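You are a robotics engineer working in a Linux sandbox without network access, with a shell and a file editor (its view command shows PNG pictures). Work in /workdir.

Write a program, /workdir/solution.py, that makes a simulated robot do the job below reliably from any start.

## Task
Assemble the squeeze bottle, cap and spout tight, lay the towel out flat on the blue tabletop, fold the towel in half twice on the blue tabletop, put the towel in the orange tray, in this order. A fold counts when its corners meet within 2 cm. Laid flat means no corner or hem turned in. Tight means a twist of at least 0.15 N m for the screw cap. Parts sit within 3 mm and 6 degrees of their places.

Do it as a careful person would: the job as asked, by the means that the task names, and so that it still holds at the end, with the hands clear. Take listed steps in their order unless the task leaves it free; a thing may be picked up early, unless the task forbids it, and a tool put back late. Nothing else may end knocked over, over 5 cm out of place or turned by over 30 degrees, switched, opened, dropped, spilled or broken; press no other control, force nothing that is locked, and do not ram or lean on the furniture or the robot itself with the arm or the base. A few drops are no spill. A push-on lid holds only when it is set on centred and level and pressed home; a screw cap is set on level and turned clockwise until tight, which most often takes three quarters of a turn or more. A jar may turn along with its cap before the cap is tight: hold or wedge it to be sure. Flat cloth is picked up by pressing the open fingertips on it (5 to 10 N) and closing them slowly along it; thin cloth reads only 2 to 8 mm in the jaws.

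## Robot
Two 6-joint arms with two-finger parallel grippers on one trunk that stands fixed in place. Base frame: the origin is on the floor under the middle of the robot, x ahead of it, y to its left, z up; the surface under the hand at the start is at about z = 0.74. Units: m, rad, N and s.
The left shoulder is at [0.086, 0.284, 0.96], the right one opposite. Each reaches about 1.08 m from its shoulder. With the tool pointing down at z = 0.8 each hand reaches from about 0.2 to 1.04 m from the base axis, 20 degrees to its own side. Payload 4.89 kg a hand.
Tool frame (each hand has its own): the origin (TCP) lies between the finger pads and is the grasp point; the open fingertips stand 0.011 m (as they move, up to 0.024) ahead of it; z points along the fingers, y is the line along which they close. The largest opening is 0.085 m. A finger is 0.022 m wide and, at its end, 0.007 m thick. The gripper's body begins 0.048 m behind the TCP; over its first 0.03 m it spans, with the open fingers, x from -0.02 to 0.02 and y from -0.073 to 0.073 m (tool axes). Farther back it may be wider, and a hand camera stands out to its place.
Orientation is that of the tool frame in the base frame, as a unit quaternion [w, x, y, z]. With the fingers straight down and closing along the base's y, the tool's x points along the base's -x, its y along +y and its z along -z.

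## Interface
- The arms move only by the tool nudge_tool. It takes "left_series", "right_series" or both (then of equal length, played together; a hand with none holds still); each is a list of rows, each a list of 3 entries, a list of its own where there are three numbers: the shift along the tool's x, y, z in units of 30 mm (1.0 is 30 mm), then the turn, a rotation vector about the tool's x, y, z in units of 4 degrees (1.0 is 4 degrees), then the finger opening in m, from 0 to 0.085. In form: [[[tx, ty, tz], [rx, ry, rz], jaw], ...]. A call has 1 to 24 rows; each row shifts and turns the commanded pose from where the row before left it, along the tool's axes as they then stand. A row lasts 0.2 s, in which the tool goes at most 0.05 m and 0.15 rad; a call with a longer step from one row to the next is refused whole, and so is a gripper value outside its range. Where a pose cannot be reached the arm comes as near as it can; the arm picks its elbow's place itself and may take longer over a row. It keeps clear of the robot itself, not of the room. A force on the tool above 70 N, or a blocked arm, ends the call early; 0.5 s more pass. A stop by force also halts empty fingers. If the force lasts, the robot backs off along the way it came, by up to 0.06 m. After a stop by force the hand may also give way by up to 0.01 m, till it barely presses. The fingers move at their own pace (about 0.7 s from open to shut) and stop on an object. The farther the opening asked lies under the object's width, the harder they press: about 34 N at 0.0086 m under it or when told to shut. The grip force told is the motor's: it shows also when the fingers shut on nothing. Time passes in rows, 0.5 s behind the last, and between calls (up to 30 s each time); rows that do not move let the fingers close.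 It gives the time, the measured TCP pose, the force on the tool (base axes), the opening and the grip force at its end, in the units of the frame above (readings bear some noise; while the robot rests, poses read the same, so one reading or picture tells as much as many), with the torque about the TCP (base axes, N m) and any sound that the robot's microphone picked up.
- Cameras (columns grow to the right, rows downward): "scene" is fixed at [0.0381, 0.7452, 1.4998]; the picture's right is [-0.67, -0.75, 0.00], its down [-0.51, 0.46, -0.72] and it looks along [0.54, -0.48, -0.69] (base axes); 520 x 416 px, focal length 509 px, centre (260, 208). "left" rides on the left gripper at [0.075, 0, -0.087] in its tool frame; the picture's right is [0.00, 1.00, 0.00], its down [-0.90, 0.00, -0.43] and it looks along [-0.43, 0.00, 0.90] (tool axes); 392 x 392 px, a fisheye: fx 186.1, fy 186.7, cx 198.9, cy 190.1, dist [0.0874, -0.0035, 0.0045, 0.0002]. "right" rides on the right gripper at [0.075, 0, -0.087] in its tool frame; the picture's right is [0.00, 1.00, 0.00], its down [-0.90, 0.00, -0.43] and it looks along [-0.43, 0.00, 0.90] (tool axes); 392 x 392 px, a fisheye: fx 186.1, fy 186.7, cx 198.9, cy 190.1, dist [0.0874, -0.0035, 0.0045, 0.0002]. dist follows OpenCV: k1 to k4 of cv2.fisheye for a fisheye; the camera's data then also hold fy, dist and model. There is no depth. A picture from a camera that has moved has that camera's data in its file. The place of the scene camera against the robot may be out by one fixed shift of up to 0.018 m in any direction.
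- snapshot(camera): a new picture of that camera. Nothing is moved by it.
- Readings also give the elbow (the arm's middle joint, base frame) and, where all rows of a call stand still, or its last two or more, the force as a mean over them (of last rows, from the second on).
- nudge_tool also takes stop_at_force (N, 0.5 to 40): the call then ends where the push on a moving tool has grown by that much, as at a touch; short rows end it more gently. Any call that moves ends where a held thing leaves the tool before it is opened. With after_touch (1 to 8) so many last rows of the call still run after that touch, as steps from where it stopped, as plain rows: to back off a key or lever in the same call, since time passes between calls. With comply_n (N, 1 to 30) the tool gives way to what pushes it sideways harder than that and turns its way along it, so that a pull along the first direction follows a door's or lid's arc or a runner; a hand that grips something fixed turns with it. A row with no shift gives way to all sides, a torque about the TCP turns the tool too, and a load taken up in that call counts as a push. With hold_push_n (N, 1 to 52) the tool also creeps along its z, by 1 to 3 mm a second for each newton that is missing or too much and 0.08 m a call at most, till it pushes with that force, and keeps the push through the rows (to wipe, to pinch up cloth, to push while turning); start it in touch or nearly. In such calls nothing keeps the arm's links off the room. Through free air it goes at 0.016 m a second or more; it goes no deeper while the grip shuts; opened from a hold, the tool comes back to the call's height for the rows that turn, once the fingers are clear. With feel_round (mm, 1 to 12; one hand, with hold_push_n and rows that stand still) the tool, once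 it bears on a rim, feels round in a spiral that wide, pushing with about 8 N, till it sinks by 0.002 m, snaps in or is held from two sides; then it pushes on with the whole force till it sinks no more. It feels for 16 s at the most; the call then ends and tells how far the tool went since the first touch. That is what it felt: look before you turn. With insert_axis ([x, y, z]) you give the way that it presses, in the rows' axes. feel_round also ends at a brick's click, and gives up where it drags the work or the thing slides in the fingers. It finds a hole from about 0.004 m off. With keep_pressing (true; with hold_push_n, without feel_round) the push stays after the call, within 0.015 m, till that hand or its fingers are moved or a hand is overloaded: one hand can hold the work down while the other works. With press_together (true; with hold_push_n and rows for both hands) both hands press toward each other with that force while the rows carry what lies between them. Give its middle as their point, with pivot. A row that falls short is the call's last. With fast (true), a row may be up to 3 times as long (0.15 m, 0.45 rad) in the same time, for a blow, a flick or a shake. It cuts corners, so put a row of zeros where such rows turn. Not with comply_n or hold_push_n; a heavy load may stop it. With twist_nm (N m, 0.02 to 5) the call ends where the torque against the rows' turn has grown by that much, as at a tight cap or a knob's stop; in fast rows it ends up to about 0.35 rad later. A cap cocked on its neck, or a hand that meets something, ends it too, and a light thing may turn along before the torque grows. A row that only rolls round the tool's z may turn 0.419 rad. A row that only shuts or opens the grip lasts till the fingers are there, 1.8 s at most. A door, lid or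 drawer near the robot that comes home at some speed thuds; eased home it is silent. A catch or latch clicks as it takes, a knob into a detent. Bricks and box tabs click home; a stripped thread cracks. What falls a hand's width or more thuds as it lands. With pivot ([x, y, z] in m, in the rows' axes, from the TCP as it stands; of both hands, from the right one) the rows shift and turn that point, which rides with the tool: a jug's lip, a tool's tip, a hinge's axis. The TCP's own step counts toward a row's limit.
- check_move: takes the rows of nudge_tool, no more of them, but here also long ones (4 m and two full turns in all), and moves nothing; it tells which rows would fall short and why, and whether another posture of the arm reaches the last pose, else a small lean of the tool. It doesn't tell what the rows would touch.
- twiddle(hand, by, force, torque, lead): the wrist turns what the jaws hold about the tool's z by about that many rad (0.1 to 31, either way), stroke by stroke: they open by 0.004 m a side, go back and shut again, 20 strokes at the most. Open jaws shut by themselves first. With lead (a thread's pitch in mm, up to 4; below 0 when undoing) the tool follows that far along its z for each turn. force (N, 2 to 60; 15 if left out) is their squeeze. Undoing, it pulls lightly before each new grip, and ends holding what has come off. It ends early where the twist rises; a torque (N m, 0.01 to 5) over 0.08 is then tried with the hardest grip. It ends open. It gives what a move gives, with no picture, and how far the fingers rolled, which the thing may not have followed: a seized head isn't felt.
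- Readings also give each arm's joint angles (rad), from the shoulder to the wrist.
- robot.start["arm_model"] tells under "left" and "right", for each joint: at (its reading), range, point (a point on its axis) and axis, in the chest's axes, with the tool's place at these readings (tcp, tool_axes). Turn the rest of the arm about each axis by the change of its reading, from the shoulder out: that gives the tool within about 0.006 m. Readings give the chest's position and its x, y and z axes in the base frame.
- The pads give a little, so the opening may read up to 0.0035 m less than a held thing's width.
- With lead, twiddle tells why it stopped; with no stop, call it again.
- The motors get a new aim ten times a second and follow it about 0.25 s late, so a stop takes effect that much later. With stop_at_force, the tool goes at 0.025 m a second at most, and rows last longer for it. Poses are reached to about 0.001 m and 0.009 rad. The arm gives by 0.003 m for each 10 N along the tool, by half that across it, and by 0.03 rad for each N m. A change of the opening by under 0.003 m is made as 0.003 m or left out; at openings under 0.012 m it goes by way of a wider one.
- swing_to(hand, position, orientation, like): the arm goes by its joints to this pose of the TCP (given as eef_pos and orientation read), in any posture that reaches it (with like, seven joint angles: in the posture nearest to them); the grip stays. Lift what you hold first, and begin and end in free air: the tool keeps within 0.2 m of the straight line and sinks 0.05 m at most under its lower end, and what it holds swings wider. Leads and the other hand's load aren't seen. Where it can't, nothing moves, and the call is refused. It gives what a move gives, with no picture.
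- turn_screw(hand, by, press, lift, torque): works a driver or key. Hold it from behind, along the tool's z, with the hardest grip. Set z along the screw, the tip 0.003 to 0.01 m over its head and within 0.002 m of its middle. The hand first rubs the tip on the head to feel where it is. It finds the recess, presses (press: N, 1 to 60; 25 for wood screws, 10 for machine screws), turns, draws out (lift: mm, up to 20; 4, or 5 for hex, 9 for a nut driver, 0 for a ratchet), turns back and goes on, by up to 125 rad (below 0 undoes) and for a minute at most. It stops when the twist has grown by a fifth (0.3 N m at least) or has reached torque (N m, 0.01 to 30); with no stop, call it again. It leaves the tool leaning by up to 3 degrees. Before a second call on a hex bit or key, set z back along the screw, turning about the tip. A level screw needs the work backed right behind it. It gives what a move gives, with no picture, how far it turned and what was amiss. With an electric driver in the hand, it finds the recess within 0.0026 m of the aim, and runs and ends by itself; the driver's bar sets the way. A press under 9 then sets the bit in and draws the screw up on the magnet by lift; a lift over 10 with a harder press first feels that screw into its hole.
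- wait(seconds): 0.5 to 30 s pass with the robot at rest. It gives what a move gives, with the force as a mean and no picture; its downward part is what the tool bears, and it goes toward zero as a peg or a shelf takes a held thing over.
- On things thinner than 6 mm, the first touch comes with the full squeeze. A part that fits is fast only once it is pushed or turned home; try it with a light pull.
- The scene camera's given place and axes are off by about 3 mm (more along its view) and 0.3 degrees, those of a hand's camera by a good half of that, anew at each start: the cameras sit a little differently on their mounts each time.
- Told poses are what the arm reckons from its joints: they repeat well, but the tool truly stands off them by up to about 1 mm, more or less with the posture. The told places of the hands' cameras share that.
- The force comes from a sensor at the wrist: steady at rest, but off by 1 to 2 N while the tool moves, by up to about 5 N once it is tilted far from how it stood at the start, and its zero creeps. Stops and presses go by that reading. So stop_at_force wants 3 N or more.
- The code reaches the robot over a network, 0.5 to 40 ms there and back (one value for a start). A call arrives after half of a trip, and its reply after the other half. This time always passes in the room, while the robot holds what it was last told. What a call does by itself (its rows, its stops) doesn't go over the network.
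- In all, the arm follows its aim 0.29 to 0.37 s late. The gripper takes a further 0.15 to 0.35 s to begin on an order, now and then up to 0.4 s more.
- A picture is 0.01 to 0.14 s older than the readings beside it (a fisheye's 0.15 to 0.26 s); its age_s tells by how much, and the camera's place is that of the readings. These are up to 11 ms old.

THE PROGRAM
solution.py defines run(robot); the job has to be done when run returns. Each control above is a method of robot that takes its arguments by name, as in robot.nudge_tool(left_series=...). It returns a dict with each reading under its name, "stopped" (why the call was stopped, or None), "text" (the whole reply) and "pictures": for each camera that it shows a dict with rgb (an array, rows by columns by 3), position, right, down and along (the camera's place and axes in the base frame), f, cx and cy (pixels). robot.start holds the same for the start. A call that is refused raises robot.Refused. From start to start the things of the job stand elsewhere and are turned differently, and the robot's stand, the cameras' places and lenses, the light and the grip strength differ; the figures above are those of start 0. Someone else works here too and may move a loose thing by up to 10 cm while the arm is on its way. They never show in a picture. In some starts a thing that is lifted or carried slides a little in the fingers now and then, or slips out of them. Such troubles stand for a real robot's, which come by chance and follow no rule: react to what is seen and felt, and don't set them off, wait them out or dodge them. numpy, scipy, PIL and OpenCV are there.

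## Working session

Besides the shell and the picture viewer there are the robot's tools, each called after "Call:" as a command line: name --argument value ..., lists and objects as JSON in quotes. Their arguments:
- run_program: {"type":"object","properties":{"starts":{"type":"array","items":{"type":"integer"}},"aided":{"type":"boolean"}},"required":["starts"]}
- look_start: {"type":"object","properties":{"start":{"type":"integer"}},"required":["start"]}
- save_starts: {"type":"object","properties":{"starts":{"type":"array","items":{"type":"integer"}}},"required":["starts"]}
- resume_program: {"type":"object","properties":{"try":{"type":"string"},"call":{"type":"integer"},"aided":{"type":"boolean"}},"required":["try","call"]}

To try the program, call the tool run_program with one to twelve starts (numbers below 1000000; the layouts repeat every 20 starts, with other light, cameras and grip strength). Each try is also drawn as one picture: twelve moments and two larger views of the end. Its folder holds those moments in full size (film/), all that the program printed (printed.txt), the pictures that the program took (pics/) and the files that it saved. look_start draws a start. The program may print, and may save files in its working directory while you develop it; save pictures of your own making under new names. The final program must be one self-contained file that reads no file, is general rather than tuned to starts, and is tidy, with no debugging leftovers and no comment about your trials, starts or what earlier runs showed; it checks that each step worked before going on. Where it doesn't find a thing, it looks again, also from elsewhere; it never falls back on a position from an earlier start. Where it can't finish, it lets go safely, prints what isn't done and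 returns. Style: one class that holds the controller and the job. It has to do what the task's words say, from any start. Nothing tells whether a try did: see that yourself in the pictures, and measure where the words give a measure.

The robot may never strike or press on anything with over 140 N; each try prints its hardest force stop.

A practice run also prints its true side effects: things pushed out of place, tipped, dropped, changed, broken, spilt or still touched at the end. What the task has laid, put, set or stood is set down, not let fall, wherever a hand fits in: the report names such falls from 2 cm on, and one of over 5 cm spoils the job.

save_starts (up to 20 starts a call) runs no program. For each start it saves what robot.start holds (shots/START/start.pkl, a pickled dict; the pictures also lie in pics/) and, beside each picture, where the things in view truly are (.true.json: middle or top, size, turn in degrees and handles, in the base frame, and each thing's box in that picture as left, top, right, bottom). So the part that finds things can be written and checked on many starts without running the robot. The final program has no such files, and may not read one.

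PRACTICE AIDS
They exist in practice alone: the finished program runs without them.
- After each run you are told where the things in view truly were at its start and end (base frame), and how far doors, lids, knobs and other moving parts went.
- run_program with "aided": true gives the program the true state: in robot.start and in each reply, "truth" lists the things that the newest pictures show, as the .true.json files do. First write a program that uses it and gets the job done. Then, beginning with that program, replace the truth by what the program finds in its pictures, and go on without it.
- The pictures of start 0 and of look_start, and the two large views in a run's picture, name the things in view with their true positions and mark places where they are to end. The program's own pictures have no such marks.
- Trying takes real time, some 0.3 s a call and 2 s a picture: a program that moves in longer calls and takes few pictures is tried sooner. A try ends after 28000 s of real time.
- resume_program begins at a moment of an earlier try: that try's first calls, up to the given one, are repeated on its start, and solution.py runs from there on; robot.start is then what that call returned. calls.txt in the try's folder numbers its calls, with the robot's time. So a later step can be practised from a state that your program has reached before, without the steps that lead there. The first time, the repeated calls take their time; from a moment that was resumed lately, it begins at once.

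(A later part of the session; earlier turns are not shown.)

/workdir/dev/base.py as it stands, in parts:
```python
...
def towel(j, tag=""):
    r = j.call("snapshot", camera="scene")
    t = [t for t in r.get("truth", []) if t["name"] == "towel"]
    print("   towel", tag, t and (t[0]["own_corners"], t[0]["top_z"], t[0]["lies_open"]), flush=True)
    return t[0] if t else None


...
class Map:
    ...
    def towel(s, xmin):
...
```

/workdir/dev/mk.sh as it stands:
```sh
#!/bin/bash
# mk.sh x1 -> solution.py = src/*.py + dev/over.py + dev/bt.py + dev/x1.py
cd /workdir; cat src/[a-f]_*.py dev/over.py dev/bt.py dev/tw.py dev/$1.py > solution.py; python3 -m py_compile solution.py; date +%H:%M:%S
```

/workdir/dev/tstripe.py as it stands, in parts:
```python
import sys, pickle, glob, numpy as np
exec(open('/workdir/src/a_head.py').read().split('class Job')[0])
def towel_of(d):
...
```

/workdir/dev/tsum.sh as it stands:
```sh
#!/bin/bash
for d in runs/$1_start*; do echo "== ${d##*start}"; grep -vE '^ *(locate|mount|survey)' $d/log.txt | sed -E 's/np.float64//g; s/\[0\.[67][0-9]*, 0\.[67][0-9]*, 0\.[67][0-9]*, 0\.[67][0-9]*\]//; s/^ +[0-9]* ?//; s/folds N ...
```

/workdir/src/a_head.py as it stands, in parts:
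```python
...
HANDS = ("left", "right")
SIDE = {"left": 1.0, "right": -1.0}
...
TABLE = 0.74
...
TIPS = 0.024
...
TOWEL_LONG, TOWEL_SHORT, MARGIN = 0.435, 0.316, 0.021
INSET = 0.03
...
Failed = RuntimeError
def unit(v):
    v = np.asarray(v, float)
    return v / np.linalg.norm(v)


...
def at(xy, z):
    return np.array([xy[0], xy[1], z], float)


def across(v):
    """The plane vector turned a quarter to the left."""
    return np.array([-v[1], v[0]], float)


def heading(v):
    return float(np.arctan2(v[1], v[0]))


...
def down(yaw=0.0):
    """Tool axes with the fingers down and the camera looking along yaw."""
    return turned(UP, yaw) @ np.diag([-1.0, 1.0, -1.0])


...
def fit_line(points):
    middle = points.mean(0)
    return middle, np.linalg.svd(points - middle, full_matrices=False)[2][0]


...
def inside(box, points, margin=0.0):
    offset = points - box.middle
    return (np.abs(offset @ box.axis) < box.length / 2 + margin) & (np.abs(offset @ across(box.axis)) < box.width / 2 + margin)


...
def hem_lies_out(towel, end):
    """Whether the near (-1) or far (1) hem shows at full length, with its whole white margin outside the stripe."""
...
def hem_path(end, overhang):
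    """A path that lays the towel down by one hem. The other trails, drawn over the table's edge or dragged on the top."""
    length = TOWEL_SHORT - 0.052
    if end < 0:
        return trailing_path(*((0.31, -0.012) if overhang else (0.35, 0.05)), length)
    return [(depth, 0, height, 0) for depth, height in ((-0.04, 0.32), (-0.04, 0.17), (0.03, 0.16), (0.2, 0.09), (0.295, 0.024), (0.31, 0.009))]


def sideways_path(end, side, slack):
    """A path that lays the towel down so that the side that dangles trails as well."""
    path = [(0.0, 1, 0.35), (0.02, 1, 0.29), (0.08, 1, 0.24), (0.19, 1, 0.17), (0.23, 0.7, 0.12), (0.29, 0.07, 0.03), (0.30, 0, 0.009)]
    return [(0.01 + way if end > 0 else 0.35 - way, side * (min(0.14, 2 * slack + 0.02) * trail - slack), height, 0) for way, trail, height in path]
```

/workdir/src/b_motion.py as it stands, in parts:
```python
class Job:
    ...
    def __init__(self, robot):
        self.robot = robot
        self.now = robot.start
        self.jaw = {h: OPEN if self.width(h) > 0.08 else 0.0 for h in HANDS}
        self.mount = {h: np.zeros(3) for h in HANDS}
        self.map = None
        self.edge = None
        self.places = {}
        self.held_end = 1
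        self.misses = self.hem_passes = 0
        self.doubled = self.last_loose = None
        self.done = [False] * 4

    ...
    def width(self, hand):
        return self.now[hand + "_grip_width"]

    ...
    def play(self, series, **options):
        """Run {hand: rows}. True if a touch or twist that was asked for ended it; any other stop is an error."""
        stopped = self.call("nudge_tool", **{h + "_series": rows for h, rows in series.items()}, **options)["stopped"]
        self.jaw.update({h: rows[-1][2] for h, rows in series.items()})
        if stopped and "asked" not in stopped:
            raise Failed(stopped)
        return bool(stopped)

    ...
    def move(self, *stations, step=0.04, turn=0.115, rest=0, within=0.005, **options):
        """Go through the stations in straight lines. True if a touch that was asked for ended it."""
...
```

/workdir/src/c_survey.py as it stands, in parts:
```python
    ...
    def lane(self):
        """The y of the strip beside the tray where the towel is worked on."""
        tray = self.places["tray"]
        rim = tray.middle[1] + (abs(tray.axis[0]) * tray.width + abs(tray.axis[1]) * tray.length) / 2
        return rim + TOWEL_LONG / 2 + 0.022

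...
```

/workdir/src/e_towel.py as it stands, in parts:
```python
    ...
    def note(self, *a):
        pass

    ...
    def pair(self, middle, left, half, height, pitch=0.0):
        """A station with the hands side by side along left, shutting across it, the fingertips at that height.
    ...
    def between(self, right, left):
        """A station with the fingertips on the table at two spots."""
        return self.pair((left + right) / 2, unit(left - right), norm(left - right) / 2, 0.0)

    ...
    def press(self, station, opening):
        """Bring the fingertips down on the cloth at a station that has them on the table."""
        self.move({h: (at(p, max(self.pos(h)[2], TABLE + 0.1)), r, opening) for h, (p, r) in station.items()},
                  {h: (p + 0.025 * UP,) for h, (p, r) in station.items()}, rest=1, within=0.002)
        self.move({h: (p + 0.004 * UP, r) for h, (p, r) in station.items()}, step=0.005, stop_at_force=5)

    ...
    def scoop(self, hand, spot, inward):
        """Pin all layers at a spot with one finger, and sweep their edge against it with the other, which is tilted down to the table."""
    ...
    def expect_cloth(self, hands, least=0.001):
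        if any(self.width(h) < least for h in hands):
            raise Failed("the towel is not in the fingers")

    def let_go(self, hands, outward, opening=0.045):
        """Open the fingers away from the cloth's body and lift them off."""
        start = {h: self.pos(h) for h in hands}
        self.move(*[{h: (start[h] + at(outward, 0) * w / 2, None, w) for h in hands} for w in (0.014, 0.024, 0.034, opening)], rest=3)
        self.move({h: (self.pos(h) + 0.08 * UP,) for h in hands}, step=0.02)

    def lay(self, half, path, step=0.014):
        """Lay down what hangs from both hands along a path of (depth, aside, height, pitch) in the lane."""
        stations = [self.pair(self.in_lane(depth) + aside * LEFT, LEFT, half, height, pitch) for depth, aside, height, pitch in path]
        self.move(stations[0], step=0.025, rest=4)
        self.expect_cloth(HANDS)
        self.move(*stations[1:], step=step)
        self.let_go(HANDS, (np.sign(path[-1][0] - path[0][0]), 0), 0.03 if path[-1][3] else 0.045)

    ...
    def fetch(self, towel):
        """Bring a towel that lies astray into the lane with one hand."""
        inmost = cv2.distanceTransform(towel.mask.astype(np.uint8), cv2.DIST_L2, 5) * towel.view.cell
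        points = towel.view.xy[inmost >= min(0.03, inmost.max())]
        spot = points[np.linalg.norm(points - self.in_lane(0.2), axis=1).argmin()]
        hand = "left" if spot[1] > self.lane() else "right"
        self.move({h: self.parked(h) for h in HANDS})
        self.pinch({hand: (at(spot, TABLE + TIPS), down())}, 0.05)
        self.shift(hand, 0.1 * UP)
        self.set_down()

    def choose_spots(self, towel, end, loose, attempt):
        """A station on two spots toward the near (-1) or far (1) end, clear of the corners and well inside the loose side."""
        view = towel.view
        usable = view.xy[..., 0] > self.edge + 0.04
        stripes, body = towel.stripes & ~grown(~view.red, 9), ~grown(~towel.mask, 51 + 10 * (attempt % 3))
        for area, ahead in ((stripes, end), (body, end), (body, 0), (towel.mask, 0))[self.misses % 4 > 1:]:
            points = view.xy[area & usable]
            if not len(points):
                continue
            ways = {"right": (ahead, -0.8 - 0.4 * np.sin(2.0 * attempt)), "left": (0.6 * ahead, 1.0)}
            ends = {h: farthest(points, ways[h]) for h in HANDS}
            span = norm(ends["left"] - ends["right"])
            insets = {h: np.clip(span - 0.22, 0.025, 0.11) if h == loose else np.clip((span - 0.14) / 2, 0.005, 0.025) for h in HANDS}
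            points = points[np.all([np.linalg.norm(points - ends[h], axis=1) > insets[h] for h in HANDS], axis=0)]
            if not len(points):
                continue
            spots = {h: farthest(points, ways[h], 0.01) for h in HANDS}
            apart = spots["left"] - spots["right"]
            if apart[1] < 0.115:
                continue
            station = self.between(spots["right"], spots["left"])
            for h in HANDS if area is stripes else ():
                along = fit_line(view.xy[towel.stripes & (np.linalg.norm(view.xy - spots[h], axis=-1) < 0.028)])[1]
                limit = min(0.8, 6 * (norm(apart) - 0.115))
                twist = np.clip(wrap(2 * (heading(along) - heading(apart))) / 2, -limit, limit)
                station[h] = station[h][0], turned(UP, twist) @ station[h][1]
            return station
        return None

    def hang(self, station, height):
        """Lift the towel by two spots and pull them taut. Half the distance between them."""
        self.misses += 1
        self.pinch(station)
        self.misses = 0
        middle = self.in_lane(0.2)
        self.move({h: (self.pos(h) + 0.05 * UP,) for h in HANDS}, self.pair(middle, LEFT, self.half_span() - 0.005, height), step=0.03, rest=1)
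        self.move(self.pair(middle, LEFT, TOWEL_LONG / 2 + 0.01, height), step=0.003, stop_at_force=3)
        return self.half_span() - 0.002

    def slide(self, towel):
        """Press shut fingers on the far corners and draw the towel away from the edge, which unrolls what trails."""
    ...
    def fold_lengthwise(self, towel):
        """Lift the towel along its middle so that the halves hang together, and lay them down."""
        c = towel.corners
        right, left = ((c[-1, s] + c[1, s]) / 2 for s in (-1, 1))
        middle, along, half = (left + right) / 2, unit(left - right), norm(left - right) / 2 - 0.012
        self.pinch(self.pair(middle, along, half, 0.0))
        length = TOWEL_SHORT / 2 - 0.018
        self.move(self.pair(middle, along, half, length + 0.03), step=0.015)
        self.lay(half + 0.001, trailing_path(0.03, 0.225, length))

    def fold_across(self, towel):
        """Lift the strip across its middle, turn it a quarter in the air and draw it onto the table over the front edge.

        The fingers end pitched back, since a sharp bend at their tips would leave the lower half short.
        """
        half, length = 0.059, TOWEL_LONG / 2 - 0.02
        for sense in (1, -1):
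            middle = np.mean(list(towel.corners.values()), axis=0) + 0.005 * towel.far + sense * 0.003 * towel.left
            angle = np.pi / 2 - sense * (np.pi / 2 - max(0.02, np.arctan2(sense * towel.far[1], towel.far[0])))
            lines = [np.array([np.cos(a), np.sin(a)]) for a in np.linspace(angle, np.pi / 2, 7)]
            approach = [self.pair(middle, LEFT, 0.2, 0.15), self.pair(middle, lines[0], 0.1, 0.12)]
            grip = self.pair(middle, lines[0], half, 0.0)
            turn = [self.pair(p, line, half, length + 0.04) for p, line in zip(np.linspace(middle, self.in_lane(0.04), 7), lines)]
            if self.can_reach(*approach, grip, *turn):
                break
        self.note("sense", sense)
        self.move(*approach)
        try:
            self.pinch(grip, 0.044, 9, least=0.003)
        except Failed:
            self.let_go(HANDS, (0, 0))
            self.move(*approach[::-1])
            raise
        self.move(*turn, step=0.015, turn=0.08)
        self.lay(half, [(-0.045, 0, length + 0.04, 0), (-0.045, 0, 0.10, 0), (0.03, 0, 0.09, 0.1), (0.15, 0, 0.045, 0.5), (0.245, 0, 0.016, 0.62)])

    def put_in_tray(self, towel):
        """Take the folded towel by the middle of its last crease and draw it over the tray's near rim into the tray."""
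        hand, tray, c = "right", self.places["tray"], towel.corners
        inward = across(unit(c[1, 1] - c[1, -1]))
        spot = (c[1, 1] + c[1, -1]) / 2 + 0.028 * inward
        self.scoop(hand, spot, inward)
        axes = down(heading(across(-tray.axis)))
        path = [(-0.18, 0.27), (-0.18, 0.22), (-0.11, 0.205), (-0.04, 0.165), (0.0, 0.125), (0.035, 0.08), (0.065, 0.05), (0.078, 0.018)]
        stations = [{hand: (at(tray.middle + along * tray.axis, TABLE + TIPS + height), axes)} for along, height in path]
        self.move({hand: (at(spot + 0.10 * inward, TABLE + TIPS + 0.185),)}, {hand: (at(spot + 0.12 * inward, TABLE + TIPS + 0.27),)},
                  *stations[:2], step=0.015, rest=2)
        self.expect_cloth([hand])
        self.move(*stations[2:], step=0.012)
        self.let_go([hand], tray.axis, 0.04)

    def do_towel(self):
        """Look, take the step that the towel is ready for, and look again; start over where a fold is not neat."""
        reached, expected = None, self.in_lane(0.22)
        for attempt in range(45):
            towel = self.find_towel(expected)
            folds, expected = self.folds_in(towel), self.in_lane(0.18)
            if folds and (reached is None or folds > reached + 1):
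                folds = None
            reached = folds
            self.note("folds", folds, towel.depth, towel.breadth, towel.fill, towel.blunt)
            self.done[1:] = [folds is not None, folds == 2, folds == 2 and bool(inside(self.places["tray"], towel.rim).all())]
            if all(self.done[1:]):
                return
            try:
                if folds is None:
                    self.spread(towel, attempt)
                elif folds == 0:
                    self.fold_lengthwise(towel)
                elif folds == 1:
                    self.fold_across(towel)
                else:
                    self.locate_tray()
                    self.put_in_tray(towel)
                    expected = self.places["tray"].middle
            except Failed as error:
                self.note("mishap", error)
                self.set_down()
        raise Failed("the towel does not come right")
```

```bash
cd /workdir
python3 - <<'EOF'
import re
s=open('src/e_towel.py').read()
def sub(name, new):
    global s
    m=re.search(r'    def %s\(.*?(?=\n    def |\n    # ----|\Z)'%name, s, re.S)
    assert m, name
    s=s[:m.start()]+new.strip('\n')+'\n'+s[m.end():]
sub('pinch','''
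    def pinch(self, station, opening, push, least=0.001):
        """Press the open fingers on the cloth and shut them along it: narrow and light for the top layer, wide for two.

        A hand that catches too little smooths it back and tries harder.
        """
        self.press(station, opening)
        hands, jaws = list(station), [opening] * 5
        for harder in (0, 4, 8):
            jaws += [*np.arange(jaws[-1], 0.001, -0.005), 0, 0, 0]
            for part in (jaws[:-16], jaws[-16:]) if len(jaws) > 24 else (jaws,):
                self.play({h: [[[0, 0, 0], [0, 0, 0], float(w)] for w in part] for h in hands}, hold_push_n=push + harder)
            self.note("pinched", [self.width(h) for h in station])
            hands = [h for h in station if self.width(h) < least]
            if not hands:
                return
            opening += 0.005
            jaws = [*np.arange(0.015, opening, 0.005), opening, opening, opening]
        raise Failed("the towel is not in the fingers")
''')
sub('spread','''
    def spread(self, towel):
        """One step toward a towel that lies flat in the lane."""
        in_tray = inside(self.places["tray"], towel.view.xy[towel.mask]).mean()
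        far = max(towel.corners[1, s][0] for s in (-1, 1)) - self.edge
        if in_tray > 0.03 or abs(towel.rim[:, 1] - self.lane()).max() > 0.34:
            return self.fetch(towel)
        if hem_lies_out(towel, 1) and towel.spread > 0.72 and far < TOWEL_SHORT - 0.015:
            return self.slide(towel)
        end, loose = -self.held_end, None
        pieces = [p for p in stripe_pieces(towel) if min(p.right[0], p.left[0]) > self.edge + 0.03 and self.misses < 2]
        whole = sorted((p for p in pieces if p.length > TOWEL_LONG - 0.016), key=lambda p: p.end != end)
        if whole or (pieces and self.slack < -0.015):
            piece = (whole or pieces)[0]
            end, station = piece.end, self.between(piece.right, piece.left)
        else:
            loose = self.doubled if self.short_passes > 1 else None
            station = self.choose_spots(towel, end, loose)
        if station is None:
            return self.fetch(towel)
        self.note("hang", end, bool(whole), loose)
        half = self.hang(station, 0.35 if loose else 0.30)
        self.slack, self.passes = TOWEL_LONG / 2 - INSET - half, self.passes + 1
        self.note("slack", self.slack)
        if loose:
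            self.last_loose, self.short_passes = loose, 0
            path = sideways_path(end, SIDE[loose], self.slack)
        else:
            self.short_passes = self.short_passes + 1 if self.slack > 0.012 and towel.spread > 0.6 else 0
            self.doubled = max(HANDS, key=lambda h: self.width(h) - 0.003 * (h == self.last_loose) - 0.0002 * SIDE[h])
            end *= -1 if self.passes % 7 == 6 else 1
            path = hem_path(end, overhang=bool(whole) and towel.spread > 0.75)
        self.held_end = end
        self.lay(min(half, TOWEL_LONG / 2 - INSET + 0.005), path, step=0.02)
''')
s=s.replace("def choose_spots(self, towel, end, loose, attempt):","def choose_spots(self, towel, end, loose):")
s=s.replace("51 + 10 * (attempt % 3)","51 + 10 * ((self.passes + self.misses) % 3)").replace("np.sin(2.0 * attempt)","np.sin(2.0 * (self.passes + self.misses))")
s=s.replace("self.spread(towel, attempt)","self.spread(towel)")
s=s.replace("        self.pinch(station)\n","        self.pinch(station, 0.035, 3)\n")
s=s.replace("self.pinch({hand: (at(spot, TABLE + TIPS), down())}, 0.05)","self.pinch({hand: (at(spot, TABLE + TIPS), down())}, 0.035, 3)")
s=s.replace("self.pinch(self.pair(middle, along, half, 0.0))","self.passes = 0\n        self.pinch(self.pair(middle, along, half, 0.0), 0.04, 7)")
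s=s.replace("self.pinch(grip, 0.044, 9, least=0.003)","self.pinch(grip, 0.048, 9, least=0.003)")
s=s.replace("[(-0.045, 0, length + 0.04, 0), (-0.045, 0, 0.10, 0),","[(-0.07, 0, length + 0.04, 0), (-0.07, 0, 0.10, 0),")
sub('put_in_tray','''
    def put_in_tray(self, towel):
        """Take the folded towel by the middle of its last crease and draw it over the table's edge and the rim into the tray."""
        hand, tray, c = "right", self.places["tray"], towel.corners
        inward = across(unit(c[1, 1] - c[1, -1]))
        spot = (c[1, 1] + c[1, -1]) / 2 + 0.028 * inward
        self.scoop(hand, spot, inward)
        axes = down(heading(across(-tray.axis)))
        edge = min(-0.18, (self.edge - tray.middle[0]) / tray.axis[0])
        path = [(edge - 0.07, 0.25), (edge - 0.07, 0.08), (edge + 0.02, 0.045), (-0.175, 0.085), (-0.13, 0.085), (-0.07, 0.05), (0.06, 0.04), (0.083, 0.018)]
        stations = [{hand: (at(tray.middle + along * tray.axis, TABLE + TIPS + height), axes)} for along, height in path]
        self.move({hand: (at(spot + 0.10 * inward, TABLE + TIPS + 0.185),)}, {hand: (at(spot + 0.12 * inward, TABLE + TIPS + 0.25),)},
                  stations[0], step=0.018, rest=3)
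        self.expect_cloth([hand])
        self.move(*stations[1:], step=0.012)
        self.let_go([hand], tray.axis, 0.04)
''')
open('src/e_towel.py','w').write(s)

a=open('src/a_head.py').read()
m=re.search(r'def whole_stripes\(.*?(?=\n\n\ndef )', a, re.S)
a=a[:m.start()]+'''def stripe_pieces(towel):
    """The long pieces of stripe that run sideways, longest first, each with a spot inside either end and its side, near (-1) or far (1)."""
    count, labels = cv2.connectedComponents(towel.stripes.astype(np.uint8))
    pieces = []
    for label in range(1, count):
        points = towel.view.xy[labels == label]
        middle, along = fit_line(points)
        reach = (points - middle) @ along * np.copysign(1, along[1])
        if np.ptp(reach) > 0.22 and abs(along[1]) > 0.6:
            right, left = (points[np.abs((s * reach).max() - INSET - s * reach) < 0.012].mean(0) for s in (-1, 1))
            end = 1 if (towel.view.xy[towel.mask].mean(0) - right) @ across(left - right) > 0 else -1
            pieces.append(SimpleNamespace(length=np.ptp(reach), right=right, left=left, end=end))
    return sorted(pieces, key=lambda p: -p.length)'''+a[m.end():]
a=a.replace("((-0.04, 0.32), (-0.04, 0.17),","((-0.06, 0.32), (-0.06, 0.17),")
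open('src/a_head.py','w').write(a)
t=open('src/b_motion.py').read()
t=t.replace("self.misses = self.hem_passes = 0","self.misses = self.passes = self.short_passes = self.slack = 0")
open('src/b_motion.py','w').write(t)
EOF
dev/mk.sh y8
```

```text
10:44:47
```

Call:
run_program --starts '[0,1,2,6,11,16]' --aided true

```text
start 0: the program ran to its end; ended at 272 s after 95 calls; force stops 0; side effects: none; picture: runs/044_start0/film.png
truly, at the start (base frame, m): squeeze bottle middle [0.739, 0.541, 0.804], turned -37.0 degrees; dip tube middle [0.734, 0.434, 0.806], turned -59.0 degrees; screw cap middle [0.469, 0.439, 0.752], turned -122.0 degrees; spout middle [0.759, 0.385, 0.806], turned -59.0 degrees; towel middle [0.65, 0.091, 0.76], its own corners [[0.599, 0.023, 0.741], [0.655, -0.021, 0.743], [0.639, 0.209, 0.741], [0.576, 0.231, 0.741]], 28% lying open; blue tabletop top [0.72, 0.05, 0.74], turned 90.0 degrees; tray top [0.61, -0.315, 0.744], turned -90.0 degrees; dip tube holder middle [0.747, 0.413, 0.765], turned -59.0 degrees
truly, at the end (base frame, m): squeeze bottle middle [0.739, 0.541, 0.804], turned -37.0 degrees; dip tube middle [0.734, 0.434, 0.806], turned -59.0 degrees; screw cap middle [0.469, 0.439, 0.752], turned -122.0 degrees; spout middle [0.759, 0.385, 0.806], turned -59.0 degrees; towel middle [0.603, -0.317, 0.747], its own corners [[0.503, -0.396, 0.745], [0.5, -0.391, 0.746], [0.499, -0.392, 0.748], [0.498, -0.392, 0.749]], 25% lying open; blue tabletop top [0.72, 0.05, 0.74], turned 90.0 degrees; tray top [0.61, -0.315, 0.744], turned -90.0 degrees; orange tray middle [0.61, -0.315, 0.757], turned -90.0 degrees; stoppers carton middle [0.87, -0.4, 0.767], turned -84.0 degrees; washed medium beaker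 middle [0.978, -0.3, 0.787], turned -77.0 degrees; ph strips carton middle [0.84, -0.55, 0.755], turned -87.0 degrees; washed large beaker middle [0.99, -0.41, 0.796], turned -66.0 degrees; washed medium beaker middle [0.99, -0.21, 0.787], turned -88.0 degrees; washed small beaker middle [0.978, -0.12, 0.776], turned -99.0 degrees; bottle labels carton middle [0.98, -0.56, 0.785], turned -90.0 degrees

start 1: the program ran to its end; ended at 288 s after 98 calls; force stops 0; side effects: none; picture: runs/044_start1/film.png
truly, at the start (base frame, m): squeeze bottle middle [0.709, 0.279, 0.804], turned -47.0 degrees; dip tube middle [0.813, 0.19, 0.806], turned -91.0 degrees; screw cap middle [0.541, 0.322, 0.752], turned -48.0 degrees; spout middle [0.808, 0.135, 0.806], turned -91.0 degrees; towel middle [0.66, -0.019, 0.758], its own corners [[0.591, -0.079, 0.741], [0.664, -0.137, 0.741], [0.642, 0.078, 0.741], [0.619, 0.098, 0.741]], 26% lying open; blue tabletop top [0.77, -0.05, 0.74], turned 90.0 degrees; tray top [0.66, -0.415, 0.744], turned -90.0 degrees; orange tray middle [0.66, -0.415, 0.757], turned -90.0 degrees; dip tube holder middle [0.813, 0.166, 0.765], turned -91.0 degrees
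truly, at the end (base frame, m): squeeze bottle middle [0.709, 0.279, 0.804], turned -47.0 degrees; dip tube middle [0.813, 0.19, 0.806], turned -91.0 degrees; screw cap middle [0.541, 0.322, 0.752], turned -48.0 degrees; spout middle [0.808, 0.135, 0.806], turned -91.0 degrees; towel middle [0.657, -0.411, 0.748], its own corners [[0.551, -0.489, 0.745], [0.552, -0.484, 0.747], [0.549, -0.482, 0.752], [0.551, -0.457, 0.75]], 26% lying open; blue tabletop top [0.77, -0.05, 0.74], turned 90.0 degrees; tray top [0.66, -0.415, 0.744], turned -90.0 degrees; orange tray middle [0.66, -0.415, 0.757], turned -90.0 degrees; stoppers carton middle [0.92, -0.5, 0.767], turned -84.0 degrees; washed medium beaker middle [1.028, -0.4, 0.787], turned -77.0 degrees; ph strips carton middle [0.89, -0.65, 0.755], turned -87.0 degrees; washed large beaker middle [1.04, -0.51, 0.796], turned -66.0 degrees; washed medium beaker middle [1.04, -0.31, 0.787], turned -88.0 degrees; washed small beaker middle [1.028, -0.22, 0.776], turned -99.0 degrees; bottle labels carton middle [1.03, -0.66, 0.785], turned -90.0 degrees

start 2: the program ran to its end; ended at 292 s after 95 calls; force stops 0; side effects: none; picture: runs/044_start2/film.png
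truly, at the start (base frame, m): squeeze bottle middle [0.644, 0.335, 0.804], turned -56.0 degrees; dip tube middle [0.761, 0.293, 0.806], turned -125.0 degrees; screw cap middle [0.47, 0.34, 0.752], turned -121.0 degrees; spout middle [0.727, 0.251, 0.806], turned -125.0 degrees; towel middle [0.616, 0.037, 0.759], its own corners [[0.534, 0.012, 0.741], [0.553, -0.058, 0.752], [0.684, 0.139, 0.741], [0.577, 0.173, 0.741]], 29% lying open; blue tabletop top [0.72, 0.0, 0.74], turned 90.0 degrees; tray top [0.61, -0.365, 0.744], turned -90.0 degrees; dip tube holder middle [0.747, 0.273, 0.765], turned -125.0 degrees; orange tray middle [0.61, -0.365, 0.757], turned -90.0 degrees
truly, at the end (base frame, m): squeeze bottle middle [0.644, 0.335, 0.804], turned -56.0 degrees; dip tube middle [0.761, 0.293, 0.806], turned -125.0 degrees; screw cap middle [0.47, 0.34, 0.752], turned -121.0 degrees; spout middle [0.727, 0.251, 0.806], turned -125.0 degrees; towel middle [0.604, -0.368, 0.748], its own corners [[0.503, -0.447, 0.745], [0.502, -0.44, 0.746], [0.499, -0.446, 0.747], [0.5, -0.442, 0.749]], 25% lying open; blue tabletop top [0.72, 0.0, 0.74], turned 90.0 degrees; tray top [0.61, -0.365, 0.744], turned -90.0 degrees; orange tray middle [0.61, -0.365, 0.757], turned -90.0 degrees; stoppers carton middle [0.87, -0.45, 0.767], turned -84.0 degrees; washed medium beaker middle [0.978, -0.35, 0.787], turned -77.0 degrees; ph strips carton middle [0.84, -0.6, 0.755], turned -87.0 degrees; washed large beaker middle [0.99, -0.46, 0.796], turned -66.0 degrees; washed medium beaker middle [0.99, -0.26, 0.787], turned -88.0 degrees; washed small beaker middle [0.978, -0.17, 0.776], turned -99.0 degrees; bottle labels carton middle [0.98, -0.61, 0.785], turned -90.0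 degrees

start 6: the program ran to its end; ended at 421 s after 142 calls; force stops 0; side effects: none; picture: runs/044_start6/film.png
truly, at the start (base frame, m): squeeze bottle middle [0.474, 0.227, 0.804], turned 119.0 degrees; dip tube middle [0.753, 0.202, 0.806], turned -101.0 degrees; screw cap middle [0.584, 0.212, 0.752], turned -165.0 degrees; spout middle [0.738, 0.15, 0.806], turned -101.0 degrees; towel middle [0.701, -0.038, 0.757], its own corners [[0.656, -0.115, 0.741], [0.723, -0.16, 0.741], [0.671, 0.067, 0.741], [0.623, 0.131, 0.741]], 30% lying open; blue tabletop top [0.72, -0.1, 0.74], turned 90.0 degrees; tray top [0.61, -0.465, 0.744], turned -90.0 degrees; dip tube holder middle [0.748, 0.179, 0.765], turned -101.0 degrees
truly, at the end (base frame, m): squeeze bottle middle [0.474, 0.227, 0.804], turned 119.0 degrees; dip tube middle [0.753, 0.202, 0.806], turned -101.0 degrees; screw cap middle [0.584, 0.212, 0.752], turned -165.0 degrees; spout middle [0.738, 0.15, 0.806], turned -101.0 degrees; towel middle [0.608, -0.466, 0.747], its own corners [[0.501, -0.536, 0.747], [0.503, -0.533, 0.745], [0.501, -0.538, 0.751], [0.502, -0.536, 0.749]], 26% lying open; blue tabletop top [0.72, -0.1, 0.74], turned 90.0 degrees; tray top [0.61, -0.465, 0.744], turned -90.0 degrees; orange tray middle [0.61, -0.465, 0.757], turned -90.0 degrees; stoppers carton middle [0.87, -0.55, 0.767], turned -84.0 degrees; washed medium beaker middle [0.978, -0.45, 0.787], turned -77.0 degrees; ph strips carton middle [0.84, -0.7, 0.755], turned -87.0 degrees; washed large beaker middle [0.99, -0.56, 0.796], turned -66.0 degrees; washed medium beaker middle [0.99, -0.36, 0.787], turned -88.0 degrees; washed small beaker middle [0.978, -0.27,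 0.776], turned -99.0 degrees; bottle labels carton middle [0.98, -0.71, 0.785], turned -90.0 degrees

start 11: the program ran to its end; ended at 283 s after 98 calls; force stops 0; side effects: none; picture: runs/044_start11/film.png
truly, at the start (base frame, m): squeeze bottle middle [0.563, 0.45, 0.804], turned 16.0 degrees; dip tube middle [0.825, 0.409, 0.806], turned -76.0 degrees; screw cap middle [0.699, 0.416, 0.752], turned -53.0 degrees; spout middle [0.835, 0.355, 0.806], turned -76.0 degrees; towel middle [0.66, 0.14, 0.759], its own corners [[0.598, 0.081, 0.741], [0.662, 0.02, 0.753], [0.663, 0.249, 0.741], [0.582, 0.251, 0.741]], 23% lying open; blue tabletop top [0.77, 0.1, 0.74], turned 90.0 degrees; tray top [0.66, -0.265, 0.744], turned -90.0 degrees; dip tube holder middle [0.831, 0.385, 0.765], turned -76.0 degrees
truly, at the end (base frame, m): squeeze bottle middle [0.563, 0.45, 0.804], turned 16.0 degrees; dip tube middle [0.825, 0.409, 0.806], turned -76.0 degrees; screw cap middle [0.699, 0.416, 0.752], turned -53.0 degrees; spout middle [0.835, 0.355, 0.806], turned -76.0 degrees; towel middle [0.653, -0.267, 0.747], its own corners [[0.554, -0.346, 0.745], [0.551, -0.343, 0.748], [0.548, -0.339, 0.749], [0.547, -0.338, 0.75]], 26% lying open; blue tabletop top [0.77, 0.1, 0.74], turned 90.0 degrees; tray top [0.66, -0.265, 0.744], turned -90.0 degrees; orange tray middle [0.66, -0.265, 0.757], turned -90.0 degrees; stoppers carton middle [0.92, -0.35, 0.767], turned -84.0 degrees; washed medium beaker middle [1.028, -0.25, 0.787], turned -77.0 degrees; ph strips carton middle [0.89, -0.5, 0.755], turned -87.0 degrees; washed large beaker middle [1.04, -0.36, 0.796], turned -66.0 degrees; washed medium beaker middle [1.04, -0.16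, 0.787], turned -88.0 degrees; washed small beaker middle [1.028, -0.07, 0.776], turned -99.0 degrees; bottle labels carton middle [1.03, -0.51, 0.785], turned -90.0 degrees

start 16: the program ran to its end; ended at 278 s after 98 calls; force stops 0; side effects: none; picture: runs/044_start16/film.png
truly, at the start (base frame, m): squeeze bottle middle [0.542, 0.478, 0.804], turned 86.0 degrees; dip tube middle [0.705, 0.334, 0.806], turned -99.0 degrees; screw cap middle [0.521, 0.327, 0.752], turned 121.0 degrees; spout middle [0.693, 0.281, 0.806], turned -99.0 degrees; towel middle [0.616, 0.048, 0.759], its own corners [[0.533, 0.008, 0.741], [0.573, -0.058, 0.741], [0.649, 0.158, 0.741], [0.578, 0.179, 0.741]], 27% lying open; blue tabletop top [0.67, 0.05, 0.74], turned 90.0 degrees; tray top [0.56, -0.315, 0.744], turned -90.0 degrees; dip tube holder middle [0.701, 0.311, 0.765], turned -99.0 degrees; squeeze bottle leaflet middle [0.886, 0.255, 0.873], turned -97.0 degrees
truly, at the end (base frame, m): squeeze bottle middle [0.542, 0.478, 0.804], turned 86.0 degrees; dip tube middle [0.705, 0.334, 0.806], turned -99.0 degrees; screw cap middle [0.521, 0.327, 0.752], turned 121.0 degrees; spout middle [0.693, 0.281, 0.806], turned -99.0 degrees; towel middle [0.485, -0.093, 0.753], its own corners [[0.418, 0.026, 0.756], [0.419, 0.016, 0.758], [0.433, 0.029, 0.76], [0.507, 0.015, 0.741]], 19% lying open; blue tabletop top [0.67, 0.05, 0.74], turned 90.0 degrees; tray top [0.56, -0.315, 0.744], turned -90.0 degrees; orange tray middle [0.56, -0.315, 0.757], turned -90.0 degrees; washed small beaker middle [0.928, -0.12, 0.776], turned -99.0 degrees; washed small beaker middle [0.94, -0.05, 0.776], turned -110.0 degrees
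```

```bash
cd /workdir; dev/tsum.sh 044
```

```text
== 0
see 2 t 2 0.28 0.804 [71, 67] ;-;hang -1 False;p[.23, .31];slack 0.0297
15 t 41 0.7 0.781 ;-;hang 1 False;p[.23, .2];slack 0.0239
28 t 81 0.89 0.768 ;-;hang -1 True;p[.23, .23];slack -.07
43 t 122 0.84 0.751 ;-;slide
51 t 141 1.0 0.748 ;folds 0 0.3236 0.445 0.9768 .88;p[.23, .23]
62 t 175 0.51 0.755 [6, 9] ;folds 1 0.1664 0.4565 0.9545 0.013;sense 1;p[.35, .74]
78 t 226 0.27 0.756 [7, 5, 4, 5, 8, 4] [[2, -2, -2], [-2, 4, -1], [0, 1, 1], [0, -3, 2]];folds 2 0.2305 0.1662 0.9693 .94;scooped .59;lifted .39
94 t 272 0.25 0.76 [6, 6, 2, 8, 4, 1] [[3, -3, -2], [0, 2, -1], [-1, 1, 1], [-2, 1, 2]];EXC <run_path>.Stop: cap ;

== 1
see 2 t 2 0.26 0.809 [93, 30] ;-;hang -1 False;p[0.0, .41];p[.64, .41];slack 0.0741
15 t 50 0.66 0.769 ;-;hang 1 False;p[.32, .29];slack .08
30 t 95 0.89 0.764 ;-;hang -1 True;p[.23, .23];slack .02
43 t 140 0.85 0.746 ;-;slide
51 t 158 1.0 0.745 ;folds 0 0.3218 0.447 0.9817 .81;p[.23, .23]
64 t 193 0.5 0.755 [8, 8] ;folds 1 0.1656 0.456 0.9631 0.0108;sense 1;p[.35, .41]
81 t 241 0.26 0.755 [5, 4, 4, 5, 7, 3] [[1, -2, -2], [-1, 4, -1], [0, 1, 1], [-1, -3, 2]];folds 2 0.231 0.1661 0.9658 0.0107;scooped .43;lifted .41
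97 t 288 0.26 0.772 [5, 10, 6, 32, 27, 25] [[0, -11, -3], [1, -6, -1], [-2, -4, 4], [0, 21, 2]];EXC <run_path>.Stop: cap ;

== 11
see 2 t 2 0.23 0.806 [89, 81] ;-;hang -1 False;p[.6, .36];slack 0.0694
14 t 47 0.55 0.782 ;-;hang 1 False;p[.24, .24];slack 0.0111
27 t 86 0.89 0.769 ;-;hang -1 True;p[.29, .29];slack .03
42 t 132 0.86 0.746 ;-;slide
52 t 153 1.0 0.747 ;folds 0 0.323 0.446 0.9754 .89;p[.24, .24]
65 t 191 0.51 0.756 [9, 6] ;folds 1 0.1659 0.456 0.9515 0.013;sense 1;p[.36, .43]
81 t 237 0.26 0.756 [5, 8, 3, 7, 2, 4] [[4, -3, -2], [-1, 0, 0], [-2, 3, 1], [-2, -1, 2]];folds 2 0.2304 0.1662 0.9731 .95;scooped .48;lifted .43
97 t 283 0.26 0.759 [5, 10, 5, 12, 7, 2] [[4, -4, -3], [1, -2, 0], [-2, 3, 1], [-3, 4, 2]];EXC <run_path>.Stop: cap ;

== 16
see 2 t 2 0.27 0.805 [77, 74] ;-;hang -1 False;p[.17, .31];slack 0.06
14 t 44 0.72 0.777 ;-;hang 1 False;p[.19, .29];slack 0.0115
27 t 86 0.94 0.763 ;-;hang -1 True;p[.24, .24];slack .08
40 t 120 0.83 0.747 ;-;slide
48 t 139 0.98 0.746 ;folds 0 0.3197 0.443 0.9828 .88;p[.24, .24]
59 t 177 0.5 0.755 [9, 9] ;folds 1 0.1647 0.4551 0.9585 0.0134;sense 1;p[.36, .31]
76 t 223 0.26 0.759 [12, 8, 9, 6, 13, 6] [[2, -4, -3], [-2, 8, -2], [-3, -1, 3], [2, -4, 3]];folds 2 0.2311 0.1636 0.9734 .94;scooped .65;lifted .41;mishap a pose is out of reach
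95 t 276 0.19 0.775 [10, 16, 19, 91, 90, 78] [[-26, 5, 2], [-25, -5, 4], [-11, 8, 6], [63, -6, -13]]
97 t 278 0.19 0.775 [10, 16, 19, 91, 90, 78] [[-26, 5, 2], [-25, -5, 4], [-11, 8, 6], [63, -6, -13]];EXC <run_path>.Stop: cap ;

== 2
see 2 t 2 0.29 0.804 [73] ;-;hang -1 False;p[.23, .29];slack 0.0367
15 t 52 0.86 0.768 ;-;hang 1 True;p[.23, .23];slack -.15
28 t 99 0.89 0.769 ;-;hang -1 True;p[.23, .23];slack -.02
41 t 134 0.84 0.745 ;-;slide
51 t 155 1.0 0.744 ;folds 0 0.3216 0.4471 0.9767 0.0113;p[.32, .23]
62 t 191 0.5 0.754 [7, 4] ;folds 1 0.1661 0.4531 0.952 0.013;sense 1;p[.84, .41]
78 t 245 0.26 0.762 [11, 6, 9, 6, 8, 4] [[4, -4, -2], [-2, 6, -1], [-3, -3, 0], [1, -1, 2]];folds 2 0.23 0.166 0.9586 0.0119;scooped .43;lifted .41
94 t 292 0.25 0.767 [7, 5, 7, 7, 4, 5] [[2, -3, -2], [1, 4, -1], [-2, -2, 0], [-1, 2, 2]];EXC <run_path>.Stop: cap ;

== 6
see 2 t 2 0.3 0.804 [81, 80] 
4 t 4 0.3 0.804 [81, 80] ;-;hang -1 False;p[.23, .23];slack 0.0547
17 t 46 0.65 0.774 ;-;hang 1 False;p[.23, .21];slack 0.0581
32 t 94 0.72 0.77 ;-;hang -1 False;p[.23, .21];slack 0.0418
46 t 131 0.79 0.77 ;-;hang 1 False right;p[.23, .23];slack 0.0634
59 t 171 0.77 0.774 ;-;hang -1 False;p[.36, .21];slack 0.0149
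71 t 220 0.9 0.767 ;-;hang 1 True;p[.23, .23];slack .18
86 t 261 0.82 0.75 ;-;slide
96 t 282 1.0 0.759 ;folds 0 0.3235 0.4502 0.976 0.012;p[.32, .27]
109 t 320 0.5 0.763 [26, 5] ;folds 1 0.1678 0.4581 0.9595 0.0131;sense 1;p[.4, .84]
125 t 374 0.26 0.754 [6, 4, 8, 4, 7, 4] [[-2, -1, -2], [4, -1, -3], [-2, -2, 2], [-1, 3, 1]];folds 2 0.2326 0.1672 0.9732 .82;scooped .44;lifted .4
141 t 420 0.26 0.757 [4, 4, 8, 2, 5, 3] [[-1, 0, -1], [1, 3, -3], [-1, -2, 3], [0, 0, 1]];EXC <run_path>.Stop: cap ;
```

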